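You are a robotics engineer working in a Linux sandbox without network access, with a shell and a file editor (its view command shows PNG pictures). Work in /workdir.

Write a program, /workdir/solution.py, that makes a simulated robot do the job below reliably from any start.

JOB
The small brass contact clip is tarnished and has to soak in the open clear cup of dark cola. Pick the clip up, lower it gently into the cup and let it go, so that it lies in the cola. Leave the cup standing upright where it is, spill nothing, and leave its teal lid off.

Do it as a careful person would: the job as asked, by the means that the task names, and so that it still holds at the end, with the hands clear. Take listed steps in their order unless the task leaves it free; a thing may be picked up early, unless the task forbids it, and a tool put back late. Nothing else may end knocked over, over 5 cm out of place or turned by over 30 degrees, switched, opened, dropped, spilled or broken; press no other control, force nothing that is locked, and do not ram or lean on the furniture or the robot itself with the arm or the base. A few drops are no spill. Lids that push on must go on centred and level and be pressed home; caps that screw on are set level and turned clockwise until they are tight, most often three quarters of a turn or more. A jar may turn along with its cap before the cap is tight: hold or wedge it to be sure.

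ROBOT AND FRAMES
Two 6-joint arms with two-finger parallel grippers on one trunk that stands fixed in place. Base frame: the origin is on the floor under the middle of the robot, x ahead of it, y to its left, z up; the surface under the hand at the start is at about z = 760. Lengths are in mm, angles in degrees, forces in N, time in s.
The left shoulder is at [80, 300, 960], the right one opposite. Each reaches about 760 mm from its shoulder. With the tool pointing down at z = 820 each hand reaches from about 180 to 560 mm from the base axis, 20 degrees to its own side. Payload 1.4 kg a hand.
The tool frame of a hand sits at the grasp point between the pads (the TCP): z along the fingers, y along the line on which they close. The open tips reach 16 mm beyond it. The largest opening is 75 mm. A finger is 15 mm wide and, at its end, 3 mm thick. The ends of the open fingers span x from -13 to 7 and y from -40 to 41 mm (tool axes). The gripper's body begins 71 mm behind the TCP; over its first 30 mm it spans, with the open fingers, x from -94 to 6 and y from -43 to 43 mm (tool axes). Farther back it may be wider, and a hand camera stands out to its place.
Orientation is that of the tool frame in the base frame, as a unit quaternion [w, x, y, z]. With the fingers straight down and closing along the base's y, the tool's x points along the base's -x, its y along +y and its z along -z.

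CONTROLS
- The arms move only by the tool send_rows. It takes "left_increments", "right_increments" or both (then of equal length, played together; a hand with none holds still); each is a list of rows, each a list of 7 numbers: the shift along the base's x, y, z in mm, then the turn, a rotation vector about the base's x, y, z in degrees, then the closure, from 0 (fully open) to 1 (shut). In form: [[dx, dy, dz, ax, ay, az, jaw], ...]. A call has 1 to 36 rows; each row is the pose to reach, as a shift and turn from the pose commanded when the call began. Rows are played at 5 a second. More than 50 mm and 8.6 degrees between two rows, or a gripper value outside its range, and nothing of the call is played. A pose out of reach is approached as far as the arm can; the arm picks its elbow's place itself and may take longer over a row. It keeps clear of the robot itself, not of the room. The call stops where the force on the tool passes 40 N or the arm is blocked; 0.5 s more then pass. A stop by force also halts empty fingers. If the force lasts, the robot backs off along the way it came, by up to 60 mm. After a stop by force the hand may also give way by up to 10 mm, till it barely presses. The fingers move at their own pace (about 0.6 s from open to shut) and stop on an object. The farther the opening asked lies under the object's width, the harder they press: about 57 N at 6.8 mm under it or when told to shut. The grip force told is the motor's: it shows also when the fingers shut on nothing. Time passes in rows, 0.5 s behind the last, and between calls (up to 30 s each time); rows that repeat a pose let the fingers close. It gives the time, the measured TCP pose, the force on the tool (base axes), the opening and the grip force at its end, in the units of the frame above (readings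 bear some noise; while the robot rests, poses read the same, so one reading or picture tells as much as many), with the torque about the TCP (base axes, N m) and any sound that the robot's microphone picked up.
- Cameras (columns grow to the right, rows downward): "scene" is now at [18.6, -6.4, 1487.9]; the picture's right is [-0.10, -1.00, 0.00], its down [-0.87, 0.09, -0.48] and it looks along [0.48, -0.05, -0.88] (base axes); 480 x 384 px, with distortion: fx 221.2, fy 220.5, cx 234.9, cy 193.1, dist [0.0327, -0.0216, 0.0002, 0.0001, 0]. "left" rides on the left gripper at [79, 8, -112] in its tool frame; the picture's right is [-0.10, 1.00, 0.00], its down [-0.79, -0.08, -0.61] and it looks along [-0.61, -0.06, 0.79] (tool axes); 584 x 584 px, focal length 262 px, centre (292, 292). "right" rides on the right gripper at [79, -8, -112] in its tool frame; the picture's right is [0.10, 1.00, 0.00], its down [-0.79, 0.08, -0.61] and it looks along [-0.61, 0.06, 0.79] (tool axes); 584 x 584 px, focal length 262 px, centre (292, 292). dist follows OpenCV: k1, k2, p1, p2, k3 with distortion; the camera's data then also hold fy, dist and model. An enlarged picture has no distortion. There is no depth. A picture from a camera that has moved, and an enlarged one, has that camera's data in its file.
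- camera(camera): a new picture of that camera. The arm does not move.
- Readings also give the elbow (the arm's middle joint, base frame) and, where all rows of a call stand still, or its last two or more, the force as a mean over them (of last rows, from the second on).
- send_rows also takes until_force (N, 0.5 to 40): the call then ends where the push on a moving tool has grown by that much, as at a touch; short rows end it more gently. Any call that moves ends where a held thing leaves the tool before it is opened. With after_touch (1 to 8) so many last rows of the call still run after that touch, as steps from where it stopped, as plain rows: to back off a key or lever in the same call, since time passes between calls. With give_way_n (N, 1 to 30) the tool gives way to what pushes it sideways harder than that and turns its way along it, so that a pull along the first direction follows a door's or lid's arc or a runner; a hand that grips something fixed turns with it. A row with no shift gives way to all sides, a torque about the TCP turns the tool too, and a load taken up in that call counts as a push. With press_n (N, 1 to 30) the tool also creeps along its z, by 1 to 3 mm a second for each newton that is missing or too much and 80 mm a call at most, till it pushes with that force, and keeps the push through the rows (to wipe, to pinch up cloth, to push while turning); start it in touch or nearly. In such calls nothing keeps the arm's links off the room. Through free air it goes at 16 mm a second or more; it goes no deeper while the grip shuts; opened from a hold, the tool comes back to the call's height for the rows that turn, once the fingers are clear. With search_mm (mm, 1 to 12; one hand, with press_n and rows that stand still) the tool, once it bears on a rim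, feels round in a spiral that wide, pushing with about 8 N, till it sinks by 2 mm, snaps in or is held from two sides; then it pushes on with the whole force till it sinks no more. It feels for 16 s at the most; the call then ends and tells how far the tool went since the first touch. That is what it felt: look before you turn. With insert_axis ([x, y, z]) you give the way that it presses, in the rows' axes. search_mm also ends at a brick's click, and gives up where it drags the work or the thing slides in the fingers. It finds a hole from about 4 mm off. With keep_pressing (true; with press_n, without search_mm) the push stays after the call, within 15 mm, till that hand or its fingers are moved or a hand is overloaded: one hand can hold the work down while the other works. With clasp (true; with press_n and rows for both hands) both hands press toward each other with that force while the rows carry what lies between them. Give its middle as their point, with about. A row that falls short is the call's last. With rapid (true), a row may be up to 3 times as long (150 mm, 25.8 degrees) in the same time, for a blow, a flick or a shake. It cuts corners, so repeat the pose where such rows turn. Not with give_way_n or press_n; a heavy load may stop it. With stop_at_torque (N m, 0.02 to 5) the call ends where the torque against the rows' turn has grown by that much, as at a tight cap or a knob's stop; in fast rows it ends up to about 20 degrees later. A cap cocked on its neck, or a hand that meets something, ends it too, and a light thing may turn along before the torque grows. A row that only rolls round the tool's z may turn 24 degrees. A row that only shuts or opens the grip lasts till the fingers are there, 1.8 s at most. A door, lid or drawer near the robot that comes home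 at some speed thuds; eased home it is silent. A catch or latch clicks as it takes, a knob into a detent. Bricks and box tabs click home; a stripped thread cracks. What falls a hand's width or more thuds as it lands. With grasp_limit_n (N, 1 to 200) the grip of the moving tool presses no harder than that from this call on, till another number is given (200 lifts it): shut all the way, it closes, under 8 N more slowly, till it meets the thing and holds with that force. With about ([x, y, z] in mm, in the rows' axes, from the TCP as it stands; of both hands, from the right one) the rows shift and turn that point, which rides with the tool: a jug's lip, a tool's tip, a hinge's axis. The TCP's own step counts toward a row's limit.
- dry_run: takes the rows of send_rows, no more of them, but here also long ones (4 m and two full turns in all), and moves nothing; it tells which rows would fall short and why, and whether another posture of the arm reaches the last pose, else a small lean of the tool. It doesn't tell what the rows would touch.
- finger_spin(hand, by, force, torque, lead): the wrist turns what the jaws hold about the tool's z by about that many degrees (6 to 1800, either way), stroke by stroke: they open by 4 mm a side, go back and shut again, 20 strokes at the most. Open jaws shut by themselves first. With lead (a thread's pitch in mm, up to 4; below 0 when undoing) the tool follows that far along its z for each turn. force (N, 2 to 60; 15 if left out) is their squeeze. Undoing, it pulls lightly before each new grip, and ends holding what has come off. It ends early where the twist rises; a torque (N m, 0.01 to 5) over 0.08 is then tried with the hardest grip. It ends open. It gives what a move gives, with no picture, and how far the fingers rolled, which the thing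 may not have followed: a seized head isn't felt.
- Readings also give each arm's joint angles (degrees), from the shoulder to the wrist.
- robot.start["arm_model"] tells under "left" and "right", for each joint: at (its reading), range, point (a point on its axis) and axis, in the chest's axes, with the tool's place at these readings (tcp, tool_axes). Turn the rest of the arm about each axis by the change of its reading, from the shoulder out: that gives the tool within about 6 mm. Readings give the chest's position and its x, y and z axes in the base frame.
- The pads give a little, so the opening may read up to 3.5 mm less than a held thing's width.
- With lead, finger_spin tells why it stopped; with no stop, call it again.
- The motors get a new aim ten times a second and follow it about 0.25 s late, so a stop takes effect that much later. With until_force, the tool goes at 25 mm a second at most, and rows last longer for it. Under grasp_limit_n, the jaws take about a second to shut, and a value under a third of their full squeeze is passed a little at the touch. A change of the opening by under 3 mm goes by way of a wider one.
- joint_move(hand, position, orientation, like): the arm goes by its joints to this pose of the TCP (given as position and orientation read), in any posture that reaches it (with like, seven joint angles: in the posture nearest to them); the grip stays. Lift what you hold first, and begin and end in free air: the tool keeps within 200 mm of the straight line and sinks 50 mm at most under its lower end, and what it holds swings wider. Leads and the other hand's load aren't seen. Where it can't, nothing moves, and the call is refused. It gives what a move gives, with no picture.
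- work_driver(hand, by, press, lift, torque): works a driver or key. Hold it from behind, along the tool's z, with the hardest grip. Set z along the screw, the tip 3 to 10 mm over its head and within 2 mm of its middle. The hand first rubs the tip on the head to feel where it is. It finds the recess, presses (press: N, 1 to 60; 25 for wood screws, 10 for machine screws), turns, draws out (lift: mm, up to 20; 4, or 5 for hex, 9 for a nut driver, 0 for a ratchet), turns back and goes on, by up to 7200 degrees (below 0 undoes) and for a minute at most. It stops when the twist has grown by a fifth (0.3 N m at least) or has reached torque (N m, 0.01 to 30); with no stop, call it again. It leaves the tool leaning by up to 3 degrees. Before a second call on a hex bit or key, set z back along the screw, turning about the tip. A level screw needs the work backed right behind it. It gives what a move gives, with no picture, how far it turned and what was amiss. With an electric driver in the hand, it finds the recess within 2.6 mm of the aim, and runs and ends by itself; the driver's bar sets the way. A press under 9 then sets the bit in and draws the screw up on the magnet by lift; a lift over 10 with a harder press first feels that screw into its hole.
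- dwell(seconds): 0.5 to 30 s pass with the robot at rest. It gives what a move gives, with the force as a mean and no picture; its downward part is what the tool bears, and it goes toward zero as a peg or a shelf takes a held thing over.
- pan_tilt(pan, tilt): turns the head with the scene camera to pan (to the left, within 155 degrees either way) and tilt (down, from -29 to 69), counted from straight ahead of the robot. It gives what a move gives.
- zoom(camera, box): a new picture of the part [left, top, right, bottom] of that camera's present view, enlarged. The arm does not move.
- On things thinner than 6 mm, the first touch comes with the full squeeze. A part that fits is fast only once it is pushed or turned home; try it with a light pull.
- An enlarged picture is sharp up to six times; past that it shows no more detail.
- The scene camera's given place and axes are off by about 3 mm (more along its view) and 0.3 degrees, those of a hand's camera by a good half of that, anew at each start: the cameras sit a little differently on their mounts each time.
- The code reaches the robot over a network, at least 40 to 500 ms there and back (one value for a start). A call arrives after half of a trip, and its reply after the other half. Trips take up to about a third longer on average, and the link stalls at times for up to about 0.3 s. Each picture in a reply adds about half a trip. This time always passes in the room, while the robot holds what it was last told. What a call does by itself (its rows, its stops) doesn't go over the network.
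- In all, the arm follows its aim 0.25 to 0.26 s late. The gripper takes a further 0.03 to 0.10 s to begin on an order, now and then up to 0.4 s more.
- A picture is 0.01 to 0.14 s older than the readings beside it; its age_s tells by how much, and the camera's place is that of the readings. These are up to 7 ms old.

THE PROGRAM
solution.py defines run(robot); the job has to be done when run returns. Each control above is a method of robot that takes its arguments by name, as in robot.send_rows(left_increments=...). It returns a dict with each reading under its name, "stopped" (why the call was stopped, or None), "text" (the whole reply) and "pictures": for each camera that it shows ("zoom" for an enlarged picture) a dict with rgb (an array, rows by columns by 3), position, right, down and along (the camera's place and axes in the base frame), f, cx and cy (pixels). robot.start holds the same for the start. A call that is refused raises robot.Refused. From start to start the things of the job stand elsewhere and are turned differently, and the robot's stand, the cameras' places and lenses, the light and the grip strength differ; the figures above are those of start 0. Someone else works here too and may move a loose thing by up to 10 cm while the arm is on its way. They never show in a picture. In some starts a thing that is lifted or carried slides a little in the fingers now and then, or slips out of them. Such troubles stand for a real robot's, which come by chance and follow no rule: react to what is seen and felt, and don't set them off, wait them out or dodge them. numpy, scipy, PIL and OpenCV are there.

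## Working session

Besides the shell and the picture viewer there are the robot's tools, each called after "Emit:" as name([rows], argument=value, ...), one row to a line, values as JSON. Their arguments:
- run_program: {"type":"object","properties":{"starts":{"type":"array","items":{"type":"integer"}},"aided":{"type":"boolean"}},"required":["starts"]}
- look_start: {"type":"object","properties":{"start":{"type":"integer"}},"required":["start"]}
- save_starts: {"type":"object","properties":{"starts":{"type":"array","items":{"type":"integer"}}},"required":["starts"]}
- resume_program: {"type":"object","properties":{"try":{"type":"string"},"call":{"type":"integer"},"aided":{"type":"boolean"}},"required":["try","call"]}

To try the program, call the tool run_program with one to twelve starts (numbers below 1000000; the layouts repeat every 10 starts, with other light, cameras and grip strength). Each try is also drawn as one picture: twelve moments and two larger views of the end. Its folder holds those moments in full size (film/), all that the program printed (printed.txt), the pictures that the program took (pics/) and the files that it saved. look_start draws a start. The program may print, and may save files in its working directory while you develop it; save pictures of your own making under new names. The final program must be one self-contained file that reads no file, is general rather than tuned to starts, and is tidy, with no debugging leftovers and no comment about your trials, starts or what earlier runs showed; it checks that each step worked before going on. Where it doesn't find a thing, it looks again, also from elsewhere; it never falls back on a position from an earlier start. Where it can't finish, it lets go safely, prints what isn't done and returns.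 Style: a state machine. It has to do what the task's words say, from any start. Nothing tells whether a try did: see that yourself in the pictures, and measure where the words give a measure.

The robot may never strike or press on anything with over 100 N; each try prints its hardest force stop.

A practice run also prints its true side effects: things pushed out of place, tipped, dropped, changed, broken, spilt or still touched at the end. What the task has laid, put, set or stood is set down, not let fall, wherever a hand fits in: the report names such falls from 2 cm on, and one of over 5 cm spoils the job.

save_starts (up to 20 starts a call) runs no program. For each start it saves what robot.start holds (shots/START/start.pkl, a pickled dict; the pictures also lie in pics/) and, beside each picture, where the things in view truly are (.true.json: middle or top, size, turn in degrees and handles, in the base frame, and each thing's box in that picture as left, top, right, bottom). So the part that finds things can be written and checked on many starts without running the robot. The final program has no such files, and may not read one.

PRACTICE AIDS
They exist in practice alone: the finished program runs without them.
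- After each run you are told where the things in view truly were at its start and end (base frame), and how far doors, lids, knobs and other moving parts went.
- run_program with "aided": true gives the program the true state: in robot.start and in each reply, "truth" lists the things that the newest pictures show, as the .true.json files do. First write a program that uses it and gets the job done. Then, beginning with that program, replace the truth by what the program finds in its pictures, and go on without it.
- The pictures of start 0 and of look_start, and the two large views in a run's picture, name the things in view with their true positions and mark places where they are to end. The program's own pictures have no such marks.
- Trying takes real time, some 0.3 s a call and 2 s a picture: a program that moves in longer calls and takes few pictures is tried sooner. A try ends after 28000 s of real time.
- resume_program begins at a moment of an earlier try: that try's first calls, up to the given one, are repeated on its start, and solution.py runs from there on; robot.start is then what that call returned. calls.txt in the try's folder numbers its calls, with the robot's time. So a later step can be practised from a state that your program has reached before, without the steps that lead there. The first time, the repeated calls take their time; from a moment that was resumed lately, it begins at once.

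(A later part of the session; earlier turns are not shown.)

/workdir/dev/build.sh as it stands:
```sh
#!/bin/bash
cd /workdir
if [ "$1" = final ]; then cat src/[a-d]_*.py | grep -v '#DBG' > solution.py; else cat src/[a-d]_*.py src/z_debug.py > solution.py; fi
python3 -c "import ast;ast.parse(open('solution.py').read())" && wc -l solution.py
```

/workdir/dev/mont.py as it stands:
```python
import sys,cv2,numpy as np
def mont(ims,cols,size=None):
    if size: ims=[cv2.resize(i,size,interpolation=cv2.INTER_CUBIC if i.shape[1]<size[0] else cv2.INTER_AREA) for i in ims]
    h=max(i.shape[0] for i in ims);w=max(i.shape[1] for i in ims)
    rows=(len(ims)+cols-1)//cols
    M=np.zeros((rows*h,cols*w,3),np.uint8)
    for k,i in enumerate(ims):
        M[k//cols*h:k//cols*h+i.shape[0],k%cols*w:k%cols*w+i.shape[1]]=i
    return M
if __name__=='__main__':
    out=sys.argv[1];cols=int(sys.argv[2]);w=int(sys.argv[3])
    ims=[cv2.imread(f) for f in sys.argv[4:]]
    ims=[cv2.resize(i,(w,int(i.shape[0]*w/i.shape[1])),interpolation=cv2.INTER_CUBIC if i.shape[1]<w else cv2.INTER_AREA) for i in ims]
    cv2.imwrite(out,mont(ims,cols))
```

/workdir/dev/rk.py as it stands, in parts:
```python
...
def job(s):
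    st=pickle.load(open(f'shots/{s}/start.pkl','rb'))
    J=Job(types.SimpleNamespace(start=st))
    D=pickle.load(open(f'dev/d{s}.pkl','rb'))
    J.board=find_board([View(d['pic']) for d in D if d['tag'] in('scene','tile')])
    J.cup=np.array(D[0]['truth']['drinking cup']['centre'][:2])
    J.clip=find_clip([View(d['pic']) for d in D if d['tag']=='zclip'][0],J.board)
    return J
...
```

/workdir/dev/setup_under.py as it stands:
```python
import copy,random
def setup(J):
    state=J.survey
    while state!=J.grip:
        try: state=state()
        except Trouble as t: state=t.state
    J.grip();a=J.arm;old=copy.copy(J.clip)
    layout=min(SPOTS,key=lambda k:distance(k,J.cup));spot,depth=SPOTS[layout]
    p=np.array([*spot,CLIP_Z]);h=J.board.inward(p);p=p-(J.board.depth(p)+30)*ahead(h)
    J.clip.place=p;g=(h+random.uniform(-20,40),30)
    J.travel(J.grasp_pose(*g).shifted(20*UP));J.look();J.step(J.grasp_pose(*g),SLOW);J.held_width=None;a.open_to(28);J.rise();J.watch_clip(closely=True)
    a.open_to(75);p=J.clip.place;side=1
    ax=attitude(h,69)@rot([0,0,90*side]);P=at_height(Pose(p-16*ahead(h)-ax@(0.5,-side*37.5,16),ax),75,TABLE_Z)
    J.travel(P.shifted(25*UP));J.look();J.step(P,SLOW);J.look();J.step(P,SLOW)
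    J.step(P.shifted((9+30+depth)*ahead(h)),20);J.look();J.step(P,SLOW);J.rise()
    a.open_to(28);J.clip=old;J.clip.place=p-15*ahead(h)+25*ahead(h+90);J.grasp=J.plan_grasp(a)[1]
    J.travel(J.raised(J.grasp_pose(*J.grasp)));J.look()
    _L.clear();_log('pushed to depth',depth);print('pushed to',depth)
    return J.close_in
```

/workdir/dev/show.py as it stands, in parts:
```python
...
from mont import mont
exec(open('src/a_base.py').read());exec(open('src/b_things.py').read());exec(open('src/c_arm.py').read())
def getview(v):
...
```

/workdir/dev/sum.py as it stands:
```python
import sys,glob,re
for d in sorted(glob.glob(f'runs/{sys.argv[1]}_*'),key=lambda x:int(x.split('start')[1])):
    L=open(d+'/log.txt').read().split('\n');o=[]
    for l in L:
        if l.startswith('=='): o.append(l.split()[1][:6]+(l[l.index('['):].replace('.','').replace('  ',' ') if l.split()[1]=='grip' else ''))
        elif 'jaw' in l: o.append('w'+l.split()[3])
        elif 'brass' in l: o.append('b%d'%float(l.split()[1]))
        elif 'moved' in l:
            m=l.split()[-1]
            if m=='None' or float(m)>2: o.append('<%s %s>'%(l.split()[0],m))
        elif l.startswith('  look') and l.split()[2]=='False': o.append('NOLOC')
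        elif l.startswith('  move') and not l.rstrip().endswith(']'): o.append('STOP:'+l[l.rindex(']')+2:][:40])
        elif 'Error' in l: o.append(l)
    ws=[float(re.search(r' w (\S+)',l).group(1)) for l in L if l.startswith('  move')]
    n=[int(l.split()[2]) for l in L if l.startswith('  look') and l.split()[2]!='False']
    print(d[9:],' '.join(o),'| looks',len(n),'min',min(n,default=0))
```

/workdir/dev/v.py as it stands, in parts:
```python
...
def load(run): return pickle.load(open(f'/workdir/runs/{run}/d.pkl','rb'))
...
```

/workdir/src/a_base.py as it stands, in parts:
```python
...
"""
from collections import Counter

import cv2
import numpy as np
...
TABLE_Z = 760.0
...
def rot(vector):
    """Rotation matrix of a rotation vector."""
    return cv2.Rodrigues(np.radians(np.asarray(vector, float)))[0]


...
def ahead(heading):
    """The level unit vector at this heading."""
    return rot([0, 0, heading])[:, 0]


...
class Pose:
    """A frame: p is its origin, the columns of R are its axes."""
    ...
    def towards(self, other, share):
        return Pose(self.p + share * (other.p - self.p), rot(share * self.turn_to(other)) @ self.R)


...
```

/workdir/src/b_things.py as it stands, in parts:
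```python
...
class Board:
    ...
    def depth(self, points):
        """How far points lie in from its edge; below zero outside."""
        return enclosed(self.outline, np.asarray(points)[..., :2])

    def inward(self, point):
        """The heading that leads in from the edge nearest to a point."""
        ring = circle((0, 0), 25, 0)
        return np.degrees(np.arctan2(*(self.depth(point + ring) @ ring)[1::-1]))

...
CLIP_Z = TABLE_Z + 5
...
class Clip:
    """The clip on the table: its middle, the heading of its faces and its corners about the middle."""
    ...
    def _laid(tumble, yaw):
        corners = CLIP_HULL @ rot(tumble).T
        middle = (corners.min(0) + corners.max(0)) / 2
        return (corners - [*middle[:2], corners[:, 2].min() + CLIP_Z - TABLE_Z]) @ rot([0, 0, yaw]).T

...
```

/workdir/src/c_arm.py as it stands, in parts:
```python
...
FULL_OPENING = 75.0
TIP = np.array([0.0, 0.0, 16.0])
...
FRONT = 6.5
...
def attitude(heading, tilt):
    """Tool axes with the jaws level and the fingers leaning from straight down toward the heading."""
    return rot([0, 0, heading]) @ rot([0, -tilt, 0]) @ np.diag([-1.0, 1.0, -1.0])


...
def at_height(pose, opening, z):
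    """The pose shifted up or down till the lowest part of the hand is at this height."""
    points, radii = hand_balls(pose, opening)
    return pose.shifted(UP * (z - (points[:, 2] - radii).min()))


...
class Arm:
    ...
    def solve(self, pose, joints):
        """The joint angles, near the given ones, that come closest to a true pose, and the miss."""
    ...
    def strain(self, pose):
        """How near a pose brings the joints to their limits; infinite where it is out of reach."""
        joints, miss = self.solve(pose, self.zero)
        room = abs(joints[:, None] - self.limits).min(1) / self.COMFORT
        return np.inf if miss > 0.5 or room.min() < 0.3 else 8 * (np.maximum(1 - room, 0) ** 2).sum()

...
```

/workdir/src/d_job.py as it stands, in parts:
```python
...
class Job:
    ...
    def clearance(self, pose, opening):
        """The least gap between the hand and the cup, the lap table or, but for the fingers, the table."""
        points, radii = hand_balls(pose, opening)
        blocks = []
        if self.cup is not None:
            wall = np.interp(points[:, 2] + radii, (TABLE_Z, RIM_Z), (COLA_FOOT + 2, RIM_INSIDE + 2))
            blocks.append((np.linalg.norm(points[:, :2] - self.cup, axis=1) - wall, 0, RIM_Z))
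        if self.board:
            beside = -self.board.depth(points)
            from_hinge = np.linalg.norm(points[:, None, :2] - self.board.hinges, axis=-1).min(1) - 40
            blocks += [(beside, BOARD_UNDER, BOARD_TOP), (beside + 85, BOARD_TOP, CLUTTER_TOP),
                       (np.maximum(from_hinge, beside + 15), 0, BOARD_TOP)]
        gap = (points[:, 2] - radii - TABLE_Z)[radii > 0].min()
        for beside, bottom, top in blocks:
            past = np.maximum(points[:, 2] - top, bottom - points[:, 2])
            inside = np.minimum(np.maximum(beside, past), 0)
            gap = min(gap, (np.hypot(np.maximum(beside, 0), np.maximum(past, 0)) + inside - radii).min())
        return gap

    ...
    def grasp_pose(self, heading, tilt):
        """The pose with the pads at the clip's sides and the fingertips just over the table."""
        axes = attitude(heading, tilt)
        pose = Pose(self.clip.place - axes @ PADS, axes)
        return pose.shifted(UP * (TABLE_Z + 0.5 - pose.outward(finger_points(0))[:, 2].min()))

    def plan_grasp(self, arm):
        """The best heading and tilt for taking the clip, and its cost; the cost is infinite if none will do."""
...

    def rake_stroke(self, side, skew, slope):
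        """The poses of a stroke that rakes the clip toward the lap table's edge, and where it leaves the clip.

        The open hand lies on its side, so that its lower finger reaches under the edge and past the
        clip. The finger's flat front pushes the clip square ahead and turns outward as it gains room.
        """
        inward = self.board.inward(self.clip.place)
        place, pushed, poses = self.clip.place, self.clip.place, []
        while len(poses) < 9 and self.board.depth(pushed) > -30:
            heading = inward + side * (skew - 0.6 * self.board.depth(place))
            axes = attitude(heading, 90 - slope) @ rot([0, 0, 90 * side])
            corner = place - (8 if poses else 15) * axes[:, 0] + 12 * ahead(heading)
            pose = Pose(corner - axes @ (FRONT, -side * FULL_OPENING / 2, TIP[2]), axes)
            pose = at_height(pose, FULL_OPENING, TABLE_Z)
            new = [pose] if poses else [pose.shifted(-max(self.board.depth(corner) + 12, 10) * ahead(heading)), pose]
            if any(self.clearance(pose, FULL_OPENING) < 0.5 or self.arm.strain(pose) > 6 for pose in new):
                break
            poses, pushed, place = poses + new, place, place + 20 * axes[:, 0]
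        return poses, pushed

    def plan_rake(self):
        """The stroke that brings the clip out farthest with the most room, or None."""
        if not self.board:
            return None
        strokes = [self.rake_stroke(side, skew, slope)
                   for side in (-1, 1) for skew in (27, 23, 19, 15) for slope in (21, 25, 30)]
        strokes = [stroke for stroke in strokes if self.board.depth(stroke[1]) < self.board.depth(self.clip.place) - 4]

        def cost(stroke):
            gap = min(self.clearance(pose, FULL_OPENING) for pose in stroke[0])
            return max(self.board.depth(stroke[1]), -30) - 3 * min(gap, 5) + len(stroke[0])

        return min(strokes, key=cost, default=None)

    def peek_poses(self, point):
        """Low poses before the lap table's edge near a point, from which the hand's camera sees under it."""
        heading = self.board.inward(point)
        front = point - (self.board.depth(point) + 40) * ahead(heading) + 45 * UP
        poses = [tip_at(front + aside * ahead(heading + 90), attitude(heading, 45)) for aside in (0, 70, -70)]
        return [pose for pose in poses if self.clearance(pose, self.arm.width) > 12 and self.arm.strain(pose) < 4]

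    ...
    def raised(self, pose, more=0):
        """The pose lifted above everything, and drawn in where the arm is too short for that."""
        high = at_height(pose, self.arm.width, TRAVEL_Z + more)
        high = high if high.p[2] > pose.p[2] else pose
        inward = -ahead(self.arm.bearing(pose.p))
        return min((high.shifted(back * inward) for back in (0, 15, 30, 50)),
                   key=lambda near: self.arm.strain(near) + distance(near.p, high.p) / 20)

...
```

```bash
cd /workdir && cat > dev/rk2.py <<'EOF'
exec(open('dev/rk.py').read().split("if __name__")[0])
for s,spot in((0,(655,200)),(5,(627,183)),(5,(652,207)),(4,(673,209)),(4,(728,258)),(4,(715,240))):
    J=job(s);p=np.array([*spot,CLIP_Z]);J.clip.place=p;print(s,spot,'d%.0f'%J.board.depth(p),J.board.hinges.round()[[0,3]].ravel(),'inward %.0f'%J.board.inward(p),len(J.board.outline))
    for side in(-1,1):
        o=[]
        for skew in(27,23,19,15):
          q=[]
          for slope in(21,25,30):
            heading=J.board.inward(p)+side*(skew-.6*J.board.depth(p))
            axes = attitude(heading, 90 - slope) @ rot([0, 0, 90 * side])
            corner = p - 15 * axes[:, 0] + 12 * ahead(heading)
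            P=at_height(Pose(corner - axes @ (FRONT, -side * FULL_OPENING / 2, TIP[2]), axes),75,TABLE_Z)
            q.append('%.0f/%.0f:%d'%(J.clearance(P,75),J.arm.strain(P),len(J.rake_stroke(side,skew,slope)[0])))
          o.append(' '.join(q))
        print('   ',side,' | '.join(o))
EOF
python3 dev/rk2.py
```

```text
0 (655, 200) d5 [456. -60. 704. 190.] inward -46 22
    -1 -11/inf:0 -11/inf:0 -11/inf:0 | -10/inf:0 -10/inf:0 -10/inf:0 | -8/inf:0 -8/inf:0 -8/inf:0 | -6/0:0 -7/0:0 -7/inf:0
    1 -1/0:0 -2/0:0 -4/0:0 | 6/0:2 3/0:2 -0/0:0 | 7/0:2 6/0:2 3/0:2 | 8/0:2 8/0:2 6/0:2
5 (627, 183) d-1 [450. -62. 690. 178.] inward -46 24
    -1 -7/inf:0 -7/inf:0 -7/inf:0 | -6/2:0 -6/inf:0 -6/inf:0 | -4/0:0 -4/0:0 -4/1:0 | -3/0:0 -3/0:0 -3/0:0
    1 -32/0:0 -20/0:0 -5/0:0 | -30/0:0 -20/0:0 -6/0:0 | -26/0:0 -17/0:0 -4/0:0 | -20/0:0 -13/0:0 -2/0:0
5 (652, 207) d-0 [450. -62. 690. 178.] inward -46 24
    -1 -7/inf:0 -7/inf:0 -7/inf:0 | -6/inf:0 -6/inf:0 -6/inf:0 | -4/inf:0 -4/inf:0 -4/inf:0 | -2/1:0 -2/inf:0 -3/inf:0
    1 -14/0:0 -4/0:0 -4/0:0 | -6/0:0 -3/0:0 -3/0:0 | -2/0:0 -2/0:0 -2/0:0 | -1/0:0 -1/0:0 -1/0:0
4 (673, 209) d6 [529.   5. 771. 250.] inward -45 23
    -1 0/inf:0 -1/inf:0 -4/inf:0 | 6/inf:0 3/inf:0 -1/inf:0 | 9/inf:0 6/inf:0 2/inf:0 | 11/inf:0 8/inf:0 5/inf:0
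    1 -24/0:0 -11/0:0 -4/0:0 | -21/0:0 -10/0:0 -1/0:0 | -15/0:0 -7/0:0 2/0:0 | -9/0:0 -2/0:0 5/0:0
4 (728, 258) d9 [529.   5. 771. 250.] inward -46 23
    -1 -15/inf:0 -15/inf:0 -15/inf:0 | -13/inf:0 -13/inf:0 -13/inf:0 | -12/inf:0 -12/inf:0 -12/inf:0 | -10/inf:0 -10/inf:0 -10/inf:0
    1 -0/0:0 -2/0:0 -4/0:0 | 2/0:2 2/0:2 -1/0:0 | 3/0:2 3/0:2 2/0:2 | 4/0:2 4/0:2 4/0:2
4 (715, 240) d13 [529.   5. 771. 250.] inward -46 23
    -1 -15/inf:0 -15/inf:0 -15/inf:0 | -14/inf:0 -14/inf:0 -14/inf:0 | -13/inf:0 -13/inf:0 -13/inf:0 | -13/inf:0 -13/inf:0 -13/inf:0
    1 1/0:2 -1/0:0 -4/0:0 | 5/0:2 2/0:2 -1/0:0 | 8/0:2 5/0:2 1/0:2 | 10/0:2 7/0:2 4/1:2
```

```bash
cd /workdir && python3 - <<'EOF'
s=open('src/d_job.py').read()
s=s.replace("def rake_stroke(self, side, skew, slope):","def rake_stroke(self, side, skew, slope, beyond):")
s=s.replace("+ 12 * ahead(heading)\n","+ beyond * ahead(heading)\n")
a=s.index("        strokes = [self.rake_stroke(");b=s.index("    def peek_poses(self")
s=s[:a]+'''        best, least = None, np.inf
        for side, skew, slope, beyond in product((-1, 1), (27, 22, 17, 12), (21, 25, 30, 36), (12, 8)):
            poses, pushed = self.rake_stroke(side, skew, slope, beyond)
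            if self.board.depth(pushed) < self.board.depth(self.clip.place) - 4:
                gap = min(self.clearance(pose, FULL_OPENING) for pose in poses)
                cost = max(self.board.depth(pushed), -30) + len(poses) - 3 * min(gap, 5) - 3 * beyond
                if cost < least:
                    best, least = (poses, pushed), cost
        return best

'''+s[b:]
s=s.replace("np.maximum(from_hinge, beside + 15)","np.maximum(from_hinge, beside + 19)")
open('src/d_job.py','w').write(s)
s=open('src/a_base.py').read()
s=s.replace("from collections import Counter\n","from collections import Counter\nfrom itertools import product\n")
open('src/a_base.py','w').write(s)
EOF
dev/build.sh final; time python3 dev/mc.py 80
```

```text
1130 solution.py
0 (0.8s): d-3 c227 rake6>-38; d-1 c191 rake6>-34; d40 c240 NONE [637. 133.]; d-6 c315 rake4>-38; d8 c245 rake7>-32; d24 c263 NONE [656. 174.]; d2 c234 rake7>-38; d12 c251 rake7>-29; d4 c268 rake6>-32; d-5 c196 rake5>-30; d-4 c273 rake5>-33; d2 c236 rake7>-33; d16 c233 rake8>-27; d28 c249 NONE [645. 157.]; d18 c267 NONE [658. 184.]; d9 c288 rake9>-33; d36 c237 NONE [634. 135.]; d-6 c183 rake5>-31; d18 c267 NONE [657. 184.]; d2 c298 rake5>-37; d-0 c272 rake5>-28; d18 c232 rake9>-31; d33 c220 rake5>23; d21 c257 rake3>16; d23 c222 rake5>12
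1 (0.8s): d-4 c240 rake6>-40; d-6 c244 rake5>-32
2 (0.1s): d-94 c48 NONE [432. 113.]; d-105 c49 NONE [427. 124.]
3 (0.1s): 
4 (1.1s): d20 c276 NONE [719. 234.]; d6 c226 rake9>-40; d0 c288 rake6>-39; d-6 c263 rake5>-31; d-1 c288 rake5>-28; d9 c291 rake6>-27; d13 c273 rake6>-16; d-1 c260 rake6>-34; d-6 c270 rake5>-32; d9 c279 rake6>-22; d2 c224 rake8>-34; d14 c225 rake9>-31; d32 c271 NONE [718. 216.]; d3 c308 rake5>-31; d2 c324 rake4>-27; d1 c244 rake8>-44; d5 c205 rake7>-31; d26 c246 rake4>20; d-2 c199 rake6>-35; d-1 c252 rake6>-32; d-4 c231 rake6>-31; d9 c229 rake9>-30; d8 c311 rake5>-26; d3 c273 rake6>-30
5 (0.6s): d-1 c213 rake7>-45; d-0 c243 rake5>-30; d-0 c221 rake6>-31
6 (0.7s): 
7 (1.0s): d34 c252 rake7>18; d2 c210 rake7>-39; d10 c275 rake8>-33; d15 c277 rake9>-23; d1 c268 rake7>-41; d29 c229 rake6>10; d30 c238 rake8>-3; d9 c264 rake8>-33; d37 c276 rake9>15; d6 c227 rake8>-39; d1 c251 rake7>-41; d-0 c173 rake6>-32; d14 c256 rake9>-29; d11 c267 rake9>-38; d29 c248 rake8>-3; d21 c252 rake9>-20; d11 c207 rake7>-28; d10 c258 rake8>-30; d10 c172 rake3>5; d40 c214 NONE [573.  60.]; d28 c254 rake7>13; d4 c285 rake7>-35; d-7 c281 rake5>-33; d51 c244 NONE [602.  72.]; d26 c208 rake4>22; d37 c211 NONE [570.  61.]; d42 c251 NONE [608.  91.]; d37 c214 NONE [573.  64.]; d40 c243 rake7>32
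8 (1.2s): d-103 c61 cost12 [-80.  50.]; d-107 c51 cost13 [-89.  50.]; d-85 c57 NONE [584. 113.]; d-72 c88 cost13 [-84.  50.]
9 (0.1s): 
real	0m53.697s
user	1m43.755s
sys	0m0.738s
```

```bash
cd /workdir && dev/build.sh && cat dev/setup_under.py >> solution.py && echo 'SPOTS={(398,121):((611,160),12),(359,62):((570,120),22),(450,174):((728,262),4),(418,142):((650,205),0)}' >> solution.py
```

```text
1177 solution.py
```

Emit:
run_program(starts=[110,117,114,115])

```text
start 110: the program ran to its end; ended at 164 s after 138 calls; force stops 0; side effects: none; picture: runs/014_start110/film.png
truly, at the start (base frame, mm): brass contact clip middle [599.0, 216.0, 765.0], turned 88.0 degrees; drinking cup middle [398.0, 121.0, 804.0], turned -64.0 degrees; triple socket middle [595.0, -177.0, 808.0], turned -17.0 degrees; socket lead middle [672.0, -286.0, 811.0]; cup lid middle [262.0, -78.0, 767.0], turned -45.0 degrees; socket lead middle [689.0, -255.0, 814.0]; switch module middle [705.0, -336.0, 811.0], turned -14.0 degrees; switch plate middle [730.0, -343.0, 803.0], turned -14.0 degrees; socket module middle [728.0, -198.0, 805.0], turned -40.0 degrees; twin socket module middle [743.0, -346.0, 812.0], turned -14.0 degrees; wire offcut middle [782.0, -250.0, 798.0]; insulating tape roll middle [722.0, 77.0, 821.0], turned -5.0 degrees; insulating tape roll middle [722.0, 77.0, 804.0], turned -45.0 degrees; lap table middle [778.0, -141.0, 778.0], turned -45.0 degrees; nipper pliers middle [828.0, -249.0, 809.0], turned -33.0 degrees; silver-side wire tail middle [769.0, -70.0, 823.0]
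truly, at the end (base frame, mm): drinking cup middle [398.0, 121.0, 804.0], turned -64.0 degrees; triple socket middle [595.0, -177.0, 808.0], turned -17.0 degrees; socket lead middle [672.0, -286.0, 811.0]; cup lid middle [262.0, -78.0, 767.0], turned -45.0 degrees; socket lead middle [689.0, -255.0, 814.0]; switch module middle [705.0, -336.0, 811.0], turned -14.0 degrees; jumper wire middle [717.0, -366.0, 824.0]; jumper wire middle [729.0, -350.0, 825.0]; switch plate middle [730.0, -343.0, 803.0], turned -14.0 degrees; socket module middle [728.0, -198.0, 805.0], turned -40.0 degrees; twin socket module middle [743.0, -346.0, 812.0], turned -14.0 degrees; wire offcut middle [782.0, -250.0, 798.0]; insulating tape roll middle [722.0, 77.0, 821.0], turned -5.0 degrees; insulating tape roll middle [722.0, 77.0, 804.0], turned -45.0 degrees; lap table middle [778.0, -141.0, 778.0], turned -45.0 degrees; nipper pliers middle [828.0, -249.0, 809.0], turned -33.0 degrees
truly, parts that move: folding leg turns from 0 (shut) to 100 (open) degrees: 0 at the start, 0 to 0 on the way, 0 at the end
pushed to 12
Done: the clip was let go in the cola and the cup stands where it stood.

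start 117: the program ran to its end; ended at 175 s after 141 calls; force stops 0; side effects: none; picture: runs/014_start117/film.png
truly, at the start (base frame, mm): drinking cup middle [359.0, 62.0, 804.0], turned 24.0 degrees; triple socket middle [595.0, -177.0, 808.0], turned -17.0 degrees; cup lid middle [262.0, -78.0, 767.0], turned -45.0 degrees; socket lead middle [672.0, -286.0, 811.0]; socket lead middle [689.0, -255.0, 814.0]; switch module middle [705.0, -336.0, 811.0], turned -14.0 degrees; switch plate middle [730.0, -343.0, 803.0], turned -14.0 degrees; socket module middle [728.0, -198.0, 805.0], turned -40.0 degrees; twin socket module middle [743.0, -346.0, 812.0], turned -14.0 degrees; wire offcut middle [782.0, -250.0, 798.0]; insulating tape roll middle [722.0, 77.0, 821.0], turned -5.0 degrees; insulating tape roll middle [722.0, 77.0, 804.0], turned -45.0 degrees; lap table middle [778.0, -141.0, 778.0], turned -45.0 degrees; nipper pliers middle [828.0, -249.0, 809.0], turned -33.0 degrees; silver-side wire tail middle [769.0, -70.0, 823.0]
truly, at the end (base frame, mm): drinking cup middle [359.0, 62.0, 804.0], turned 24.0 degrees; triple socket middle [595.0, -177.0, 808.0], turned -17.0 degrees; cup lid middle [262.0, -78.0, 767.0], turned -45.0 degrees; socket lead middle [672.0, -286.0, 811.0]; socket lead middle [689.0, -255.0, 814.0]; switch module middle [705.0, -336.0, 811.0], turned -14.0 degrees; switch plate middle [730.0, -343.0, 803.0], turned -14.0 degrees; socket module middle [728.0, -198.0, 805.0], turned -40.0 degrees; twin socket module middle [743.0, -346.0, 812.0], turned -14.0 degrees; wire offcut middle [782.0, -250.0, 798.0]; insulating tape roll middle [722.0, 77.0, 821.0], turned -5.0 degrees; insulating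 tape roll middle [722.0, 77.0, 804.0], turned -45.0 degrees; lap table middle [778.0, -141.0, 778.0], turned -45.0 degrees; nipper pliers middle [828.0, -249.0, 809.0], turned -33.0 degrees; wire scrap middle [754.0, -513.0, 762.0]
truly, parts that move: folding leg turns from 0 (shut) to 100 (open) degrees: 0 at the start, 0 to 0 on the way, 0 at the end
pushed to 22
The clip is not where it was; next: search
The clip is not where it was; next: search
Done: the clip was let go in the cola and the cup stands where it stood.

start 114: the program ran to its end; ended at 129 s after 98 calls; force stops 0; side effects: none; picture: runs/014_start114/film.png
truly, at the start (base frame, mm): brass contact clip middle [660.0, 284.0, 765.0], turned -74.0 degrees; drinking cup middle [450.0, 174.0, 804.0], turned -2.0 degrees; cup lid middle [332.0, -7.0, 767.0], turned -45.0 degrees; triple socket middle [665.0, -106.0, 808.0], turned -17.0 degrees; socket lead middle [743.0, -215.0, 811.0]; switch module middle [776.0, -266.0, 811.0], turned -14.0 degrees; socket lead middle [760.0, -184.0, 814.0]; jumper wire middle [788.0, -295.0, 824.0]; jumper wire middle [799.0, -280.0, 825.0]; switch plate middle [800.0, -272.0, 803.0], turned -14.0 degrees; long screw middle [782.0, -151.0, 798.0], turned -51.0 degrees; twin socket module middle [813.0, -275.0, 812.0], turned -14.0 degrees; insulating tape roll middle [793.0, 147.0, 821.0], turned -5.0 degrees; insulating tape roll middle [792.0, 148.0, 804.0], turned -45.0 degrees; socket module middle [798.0, -127.0, 805.0], turned -40.0 degrees
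truly, at the end (base frame, mm): drinking cup middle [450.0, 174.0, 804.0], turned -2.0 degrees; cup lid middle [332.0, -7.0, 767.0], turned -45.0 degrees; triple socket middle [665.0, -106.0, 808.0], turned -17.0 degrees; socket lead middle [743.0, -215.0, 811.0]; switch module middle [776.0, -266.0, 811.0], turned -14.0 degrees; socket lead middle [760.0, -184.0, 814.0]; jumper wire middle [788.0, -295.0, 824.0]; jumper wire middle [799.0, -280.0, 825.0]; switch plate middle [800.0, -272.0, 803.0], turned -14.0 degrees; twin socket module middle [813.0, -275.0, 812.0], turned -14.0 degrees; insulating tape roll middle [793.0, 147.0, 821.0], turned -5.0 degrees; insulating tape roll middle [792.0, 148.0, 804.0], turned -45.0 degrees; socket module middle [798.0, -127.0, 805.0], turned -40.0 degrees
truly, parts that move: folding leg turns from 0 (shut) to 100 (open) degrees: 0 at the start, 0 to 0 on the way, 0 at the end
pushed to 4
Done: the clip was let go in the cola and the cup stands where it stood.

start 115: the program crashed; ended at 197 s after 145 calls; force stops 0; side effects: none; picture: runs/014_start115/film.png
truly, at the start (base frame, mm): brass contact clip middle [606.0, 270.0, 765.0], turned -53.0 degrees; drinking cup middle [418.0, 142.0, 804.0], turned -103.0 degrees; triple socket middle [595.0, -177.0, 808.0], turned -17.0 degrees; cup lid middle [262.0, -78.0, 767.0], turned -45.0 degrees; socket lead middle [672.0, -286.0, 811.0]; socket lead middle [689.0, -255.0, 814.0]; switch module middle [705.0, -336.0, 811.0], turned -14.0 degrees; switch plate middle [730.0, -343.0, 803.0], turned -14.0 degrees; twin socket module middle [743.0, -346.0, 812.0], turned -14.0 degrees; socket module middle [728.0, -198.0, 805.0], turned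 -40.0 degrees; insulating tape roll middle [722.0, 77.0, 821.0], turned -5.0 degrees; insulating tape roll middle [722.0, 77.0, 804.0], turned -45.0 degrees; wire offcut middle [782.0, -250.0, 798.0]; lap table middle [778.0, -141.0, 778.0], turned -45.0 degrees; nipper pliers middle [828.0, -249.0, 809.0], turned -33.0 degrees; silver-side wire tail middle [769.0, -70.0, 823.0]
truly, at the end (base frame, mm): brass contact clip middle [570.0, 172.0, 765.0], turned -163.0 degrees; drinking cup middle [418.0, 142.0, 804.0], turned -103.0 degrees; insulating tape roll middle [722.0, 77.0, 804.0], turned -45.0 degrees; insulating tape roll middle [722.0, 77.0, 821.0], turned -5.0 degrees; triple socket middle [595.0, -177.0, 808.0], turned -17.0 degrees; folding leg middle [702.0, -65.0, 773.0], turned to 0.0 degrees (shut 0.0, open 100.0); cup lid middle [262.0, -78.0, 767.0], turned -45.0 degrees; socket lead middle [672.0, -286.0, 811.0]; socket lead middle [689.0, -255.0, 814.0]; silver-side wire tail middle [769.0, -70.0, 823.0]; wired module middle [805.0, -50.0, 808.0], turned -12.0 degrees; switch module middle [705.0, -336.0, 811.0], turned -14.0 degrees; socket plate middle [800.0, -74.0, 801.0], turned -12.0 degrees; wired module middle [800.0, -74.0, 808.0], turned -12.0 degrees; jumper wire middle [729.0, -350.0, 825.0]; switch plate middle [730.0, -343.0, 803.0], turned -14.0 degrees
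truly, parts that move: folding leg turns from 0 (shut) to 100 (open) degrees: 0 at the start, 0 to 0 on the way, 0 at the end
pushed to 0
Traceback (most recent call last):
  File "solution.py", line 1172, in run
    job = Job(robot); job.run(setup(job))
                      ~~~~~~~^^^^^^^^^^^^
  File "solution.py", line 702, in run
    state = state()
  File "solution.py", line 1147, in g
    r = f(self, *a, **k)
  File "solution.py", line 981, in approach
    self.travel(self.raised(self.grasp_pose(*self.grasp)))
    ~~~~~~~~~~~^^^^^^^^^^^^^^^^^^^^^^^^^^^^^^^^^^^^^^^^^^^
  File "solution.py", line 902, in travel
    self.step(pose, FAST)
    ~~~~~~~~~^^^^^^^^^^^^
  File "solution.py", line 874, in step
    stopped = self.arm.move(goal, speed)
  File "solution.py", line 1147, in g
    r = f(self, *a, **k)
  File "solution.py", line 643, in move
    return self.send(rows + rows[-1:])
           ~~~~~~~~~^^^^^^^^^^^^^^^^^^
  File "solution.py", line 620, in send
    reply = self.robot.send_rows(**{self.side + "_increments": part}, **options)
Refused: row 21 steps farther than a row can; nothing moved
```

```bash
cd /workdir && python3 dev/sum.py 014; grep -v '^  look' runs/014_start115/log.txt | cut -c1-150 | head -90; grep -E 'rakeplan|clip|==' runs/014_start117/log.txt | tr '\n' ';' | cut -c1-1500
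```

```text
start110 close_ <clip 64.4> close_ rake w74.8 NOLOC <clip 6.9> approa close_ <clip 2.3> stradd grip[-6 35] w11.1 b91 carry lower releas w16.9 b0 withdr check | looks 18 min 24
start114 close_ <clip 51.2> close_ <clip 7.7> close_ stradd NOLOC grip[-38 45] w10.9 b113 carry lower releas w17.0 b0 withdr check | looks 11 min 35
pushed to depth 0
== close_in [38. 30.]
  move t 67.4 tip [642.1 250.5 818.3] err [-1.9 -0.1  1.7] 0.3 w 27.9 F [-10.1   1.7  -0.4] 
    clip [649.9 199.1] 224 fit 0.4 moved 51.0
== close_in [38. 30.]
== rake None
    rakeplan (6, array([576.7, 167.5]), -34) depth -5.1
  move t 70.2 tip [624.9 251.5 885.9] err [ 3.4 -0.3  0.1] 0.3 w 27.9 F [ 2.2  0.1 -1.1] 
  jaw 75.0 -> 75.1 G 0.1 
  move t 76.5 tip [670.3 206.8 920. ] err [-0.   1.3 -7.4] 1.0 w 75.1 F [-3.9 -0.7  0.8] 
  move t 79.2 tip [670.3 206.8 822. ] err [-0.1 -0.6 -0.9] 0.7 w 75.1 F [-4.3 -0.7  2.1] 
    clip [648.3 200.7] 224 fit 1.0 moved 2.2
  move t 84.5 tip [670.3 206.8 800. ] err [-0.6  0.5 -0.9] 0.4 w 75.1 F [-6.7 -1.3  2.1] 
    clip [647.6 201.4] 232 fit 1.0 moved 1.0
== approach None
  move t 88.8 tip [669.2 207.6 959.9] err [ 0.2 -1.7 -1.7] 0.6 w 30.2 F [-15.3  -3.4  -0.5] 
  move t 93.9 tip [649.6 199.1 927.7] err [1.6 0.1 2.5] 0.3 w 27.9 F [ 4.7 -0.5  0. ] 
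  move t 95.2 tip [649.6 199.1 887.7] err [-0.7 -0.1  0.3] 0.4 w 27.9 F [0.7 0.5 2.1] 
    clip [649.8 199. ] 224 fit 0.4 moved 3.3
== close_in [-48.  50.]
== rake None
    rakeplan (6, array([576.6, 167.4]), -34) depth -5.1
  jaw 75.0 -> 74.8 G 0.2 
  move t 103.0 tip [670.2 206.7 919.9] err [1.3 0.3 1.6] 0.8 w 74.8 F [8.7 1.8 0.4] 
  move t 107.3 tip [670.2 206.7 822. ] err [ 1.2 -1.1  3.5] 0.6 w 74.8 F [-2.1 -0.4  1.5] 
    clip [648.5 200.6] 228 fit 1.1 moved 2.1
  move t 112.8 tip [670.2 206.7 800. ] err [-0.9 -0.6  0.5] 0.5 w 74.8 F [-3.9 -1.2  2. ] 
    clip [648.1 201. ] 232 fit 0.9 moved 0.6
== approach None
  move t 120.3 tip [669.3 206.4 959.8] err [ 0.2  0.8 -1. ] 0.6 w 36.2 F [-15.1  -4.6  -1.1] 
  move t 125.3 tip [650.1 198.8 927.7] err [-0.3  0.3 -0.6] 0.2 w 28.3 F [7.5 1.1 1.7] 
  move t 126.8 tip [650.1 198.8 887.7] err [-0.3 -1.2  3.3] 0.3 w 28.3 F [-0.2 -0.3  1.6] 
    clip [649.9 199. ] 224 fit 0.4 moved 2.7
== close_in [-48.  50.]
== rake None
    rakeplan (6, array([576.7, 167.3]), -34) depth -5.0
  jaw 75.0 -> 74.6 G 0.1 
  move t 134.6 tip [670.2 206.7 919.8] err [1.4 0.5 4. ] 0.6 w 74.6 F [-4.7 -1.8 -0.1] 
  move t 141.0 tip [670.2 206.7 822. ] err [-0.8 -0.6 -5.7] 0.4 w 74.6 F [-12.7  -3.7   4.4] 
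    clip [648.6 200.6] 228 fit 0.9 moved 2.1
  move t 146.4 tip [670.2 206.7 800. ] err [-1.4  1.3 -1.8] 0.9 w 74.6 F [-8.  -0.7  2.6] 
    clip [647.6 201.8] 232 fit 0.9 moved 1.5
== approach None
  move t 150.6 tip [668.5 208.6 959.6] err [ 0.6 -1.7  1.6] 0.7 w 32.8 F [-13.9  -3.4  -1.3] 
  move t 155.6 tip [649.7 199.5 927.7] err [1.2 0.1 0.7] 0.4 w 28.2 F [6.8 0.1 0.7] 
  move t 157.0 tip [649.7 199.5 887.7] err [3.1 0.3 3.7] 0.7 w 28.2 F [0.3 1.1 2.2] 
    clip [649.9 198.9] 224 fit 0.4 moved 3.7
== close_in [-48.  50.]
== rake None
    rakeplan (6, array([576.8, 167.1]), -34) depth -4.9
  jaw 75.0 -> 74.9 G 0.0 
  move t 164.8 tip [670.2 206.7 919.9] err [-2.  -0.1  0.4] 0.2 w 74.9 F [ 7.1  1.4 -0.7] 
  move t 171.2 tip [670.2 206.7 822. ] err [-0.5 -0.9 -1.4] 0.2 w 74.9 F [-2.9 -1.2  2. ] 
    clip [648.5 200.7] 228 fit 1.1 moved 2.3
  move t 176.6 tip [670.2 206.7 800. ] err [ 2.1 -0.1 -0.2] 0.6 w 74.9 F [2.3 0.3 0.1] 
    clip [649.  200.1] 232 fit 0.9 moved 0.8
  move t 182.5 tip [680.2 188.3 797. ] err [-1.4  0.6  1.3] 0.7 w 74.9 F [-9.8 -0.7  3. ] 
  move t 188.8 tip [655.7 173.8 797. ] err [3.9 2.3 1.9] 1.4 w 74.9 F [ 7.3  1.  -2.1] 
  move t 190.6 tip [636.5 163.4 797. ] err [-0.3 -0.3  1.2] 0.3 w 74.9 F [ 3.6  0.9 -1.3] 
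  move t 192.4 tip [616.4 154.2 797. ] err [ 0.4 -3.   4.7] 0.5 w 74.9 F [ 1.1  1.3 -0.4] 
  move t 194.2 tip [595.2 146.3 797. ] err [2.4 3.3 0. ] 1.6 w 74.8 F [-5.5 -0.8  2.9] 
  move t 196.0 tip [598.4 170.7 805.9] err [-7.2 -3.  -7.9] 2.5 w 74.9 F [-6.6 -2.4  1.1] 
    clip [567.2 180.2] 204 fit 0.5 moved 14.7
== approach None
Traceback (most recent call last):
  File "solution.py", line 1172, in run
    job = Job(robot); job.run(setup(job))
                      ~~~~~~~^^^^^^^^^^^^
  File "solution.py", line 702, in run
    state = state()
  File "solution.py", line 1147, in g
    r = f(self, *a, **k)
  File "solution.py", line 981, in approach
    self.travel(self.raised(self.grasp_pose(*self.grasp)))
    ~~~~~~~~~~~^^^^^^^^^^^^^^^^^^^^^^^^^^^^^^^^^^^^^^^^^^^
  File "solution.py", line 902, in travel
    self.step(pose, FAST)
    ~~~~~~~~~^^^^^^^^^^^^
  File "solution.py", line 874, in step
    stopped = self.arm.move(goal, speed)
  File "solution.py", line 1147, in g
    r = f(self, *a, **k)
  File "solution.py", line 643, in move
    return self.send(rows + rows[-1:])
           ~~~~~~~~~^^^^^^^^^^^^^^^^^^
  File "solution.py", line 620, in send
    reply = self.robot.send_rows(**{self.side + "_increments": part}, **options)
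== close_in [22. 20.];== search [22. 20.];    spot cup [362.   61.5] clip None;== choose_arm [22. 20.];== approach [22. 20.];== rake None;    rakeplan (9, array([467. ,  43.1]), -24) depth 20.2;    clip [591.  104.8] 224 fit 1.1 moved 0.5;    clip [588.3 106.5] 36 fit 1.6 moved 3.1;    clip [451.3  51.2] 8 fit 0.6 moved 14.1;== approach None;    clip [450.2  50.6] 16 fit 0.4 moved 1.3;== close_in [ 8. 10.];    clip [450.5  50.3] 0 fit 0.5 moved 0.4;    clip [451.   50.3] 0 fit 0.7 moved 0.5;== straddle [16. 10.];== search [16. 10.];== choose_arm [16. 10.];== approach [16. 10.];    clip [450.1  50.8] 12 fit 0.4 moved 0.9;== close_in [12. 10.];    clip [451.9  48.5] 72 fit 1.3 moved 2.9;    clip [446.7  50.1] 16 fit 0.7 moved 5.4;    clip [446.5  46.7] 284 fit 2.1 moved 3.3;== straddle [12. 10.];    clip [446.1  46.6] 284 fit 2.0 moved 0.4;== grip [12. 10.];== carry [12. 10.];== lower [12. 10.];== release [12. 10.];== withdraw [12. 10.];== check [12. 10.];    spot cup [362.4  62.6] clip None;Traceback (most recent call last):
  File "/workdir/dev/sum.py", line 10, in <module>
    if m=='None' or float(m)>2: o.append('<%s %s>'%(l.split()[0],m))
                    ~~~~~^^^
ValueError: could not convert string to float: 'moved'
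```

```bash
cd /workdir && sed -i "s/elif 'moved' in l:/elif ' moved ' in l:/" dev/sum.py; grep -A22 'close_in \[ 8' runs/014_start117/log.txt | grep look | cut -c1-30; grep look runs/014_start117/log.txt | tail -16 | cut -c1-20 | tr '\n' ' '; grep look runs/014_start115/log.txt | cut -c1-18 | tr '\n' ' '
```

```text
  look 24 95 shift [ 7.2  9.2 
  look 25 86 shift [ 6.3  7.6 
  look 26 68 shift [ 6.3  7.8 
  look 27 116 shift [ 6.1  6.9
  look 28 130 shift [ 6.9  8.3
  look 29 94 shift [ 6.7  8.9 
  look 24 95 shift [   look 25 86 shift [   look 26 68 shift [   look 27 116 shift    look 28 130 shift    look 29 94 shift [   look 30 95 shift [   look 31 92 shift [   look 32 48 shift [   look 33 88 shift [   look 34 97 shift [   look 35 83 shift [   look 36 81 shift [   look 37 107 shift    look 38 110 shift    look 39 104 shift    look 11 64 shift   look 12 32 shift   look 13 37 shift   look 14 False sh   look 15 47 shift   look 16 31 shift   look 17 35 shift   look 18 False sh   look 19 45 shift   look 20 30 shift   look 21 32 shift   look 22 False sh   look 23 48 shift   look 24 25 shift   look 25 38 shift   look 26 24 shift   look 27 False sh   look 28 64 shift 
```

```bash
cd /workdir && python3 dev/show.py 80 4 014_start117:24,25,26,29,30,31,32,33 014_start115:13,14,26,28
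```

```text
(no output)
```

View /workdir/dev/m1.png

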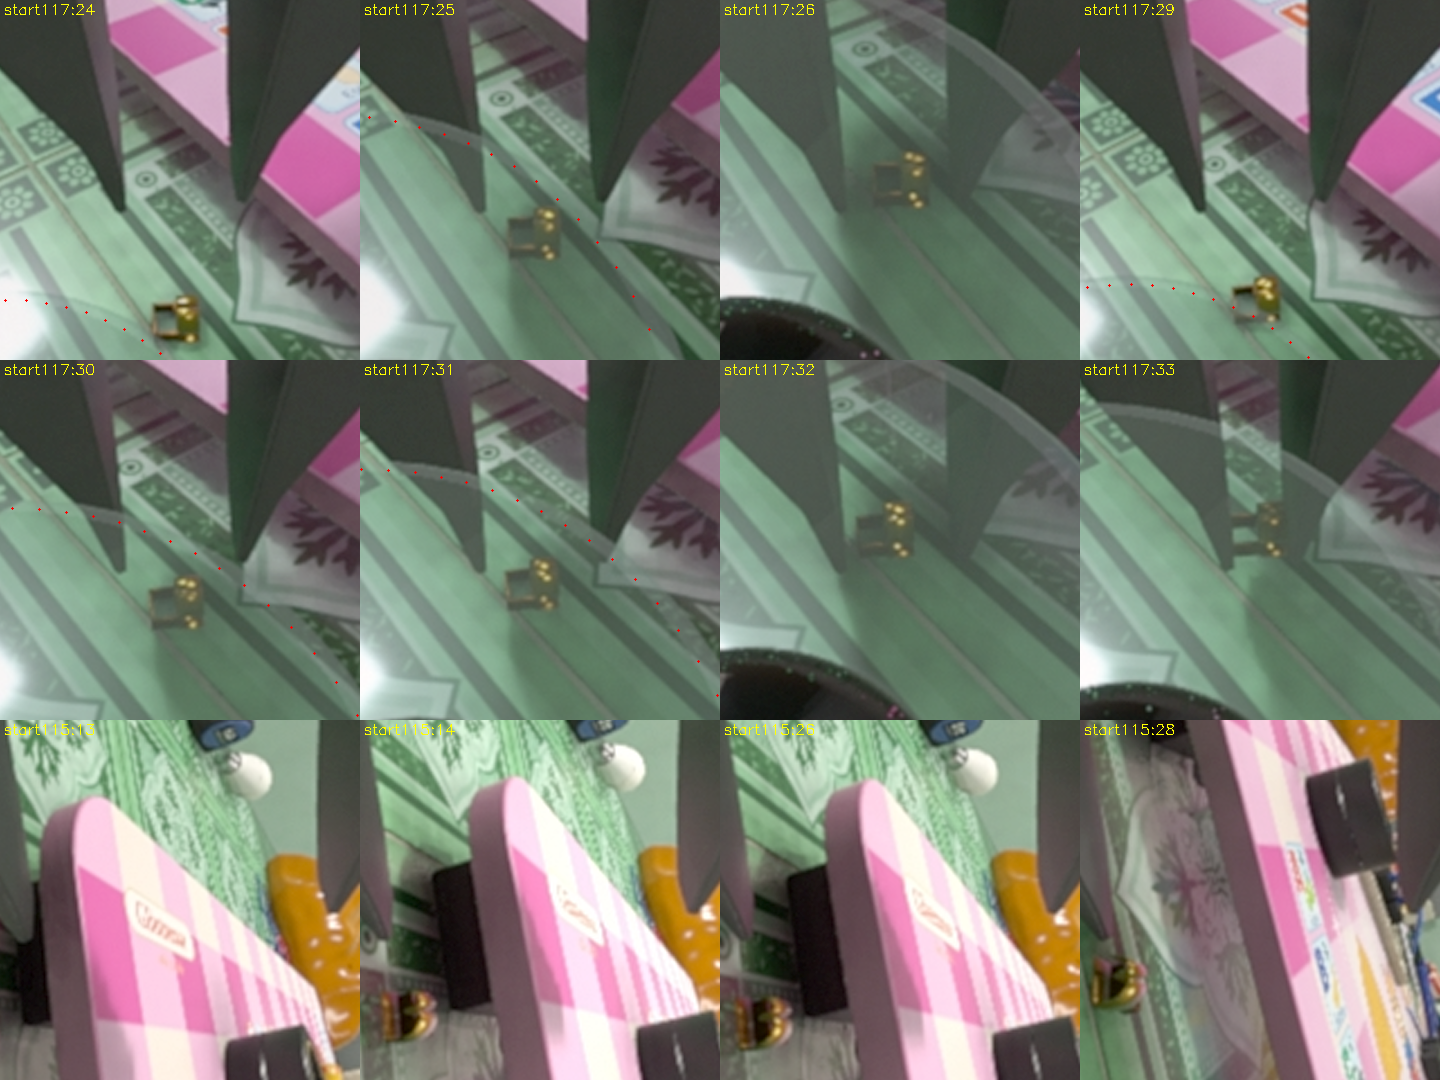

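```bash
cd /workdir && tail -4 runs/014_start115/calls.txt | cut -c1-300; dev/build.sh final; cat > dev/rk3.py <<'EOF'
exec(open('dev/rk.py').read().split("if __name__")[0])
J=job(5);D=pickle.load(open('runs/014_start115/views.pkl','rb'));v=D['views'][-1]
a=J.arm;P=Pose(*v['tool']);J.clip.place=np.array([567.2,180.2,765]);J.clip.yaw=204;J.clip.corners=Clip._laid((0,0,0),204)
g=J.plan_grasp(a);print(g);a.width=75
G=J.raised(J.grasp_pose(*g[1]));j=a.solve(P,a.zero)[0];print(j,a.solve(G,a.zero))
for S,E in((P,G),):
  for sh in np.linspace(0,1,21):
    j,m=a.solve(S.towards(E,sh),j);print(j,'%.1f'%m, '%.0f'%J.clearance(S.towards(E,sh),75))
EOF
python3 dev/rk3.py
```

```text
141 194.2 s send_rows
142 196.0 s send_rows
143 196.1 s camera
144 196.5 s zoom
1130 solution.py
(np.float64(2.2642991363193974), (np.float64(-65.99999999999999), 25))
[-4.7 82.5 34.8 48.7 22.1 17.6] (array([ 10.1,  52.8,  46.2,  66.4,  69.5, -53.3]), np.float64(0.023411950688290648))
[-4.7 82.5 34.8 48.7 22.1 17.6] 0.0 13
[-4.3 86.4 23.6 59.4 23.9 10.7] 0.0 24
[-3.8 89.8 13.7 67.5 25.9  5.6] 1.9 28
[-3.3 88.4 13.6 69.7 28.1  1.2] 4.3 27
[-2.8 90.6  6.2 76.4 30.3 -3.8] 8.1 27
[-2.2 90.3  4.1 80.  32.5 -8.4] 11.7 27
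[ -1.6  88.9   4.1  81.9  34.8 -12.5] 14.0 27
[ -0.9  87.6   4.1  83.4  37.2 -16.2] 15.0 28
[ -0.3  86.3   4.1  84.7  39.6 -19.7] 15.4 29
[  0.5  85.1   4.1  85.7  42.1 -23. ] 15.3 32
[  1.2  83.9   4.1  86.6  44.5 -26.2] 14.7 36
[  2.   82.7   4.1  87.3  47.  -29.2] 13.7 40
[  2.8  81.4   4.2  87.6  49.5 -32. ] 11.2 45
[  3.7  79.4   5.9  87.1  52.  -34.8] 8.1 51
[  4.5  76.4   9.8  85.3  54.5 -37.5] 4.6 56
[  5.4  73.5  13.7  83.7  57.  -40.3] 2.2 62
[  6.3  74.4   9.8  86.2  59.5 -43.1] 0.1 68
[  7.2  78.8   2.   88.   62.  -45.7] 15.1 74
[  8.1 107.8   2.   88.   64.4 -48.9] 254.8 80
[  8.9 118.    2.   88.   66.3 -52.5] 392.1 81
[  9.8 118.    2.   88.   68.8 -54.8] 399.4 81
```

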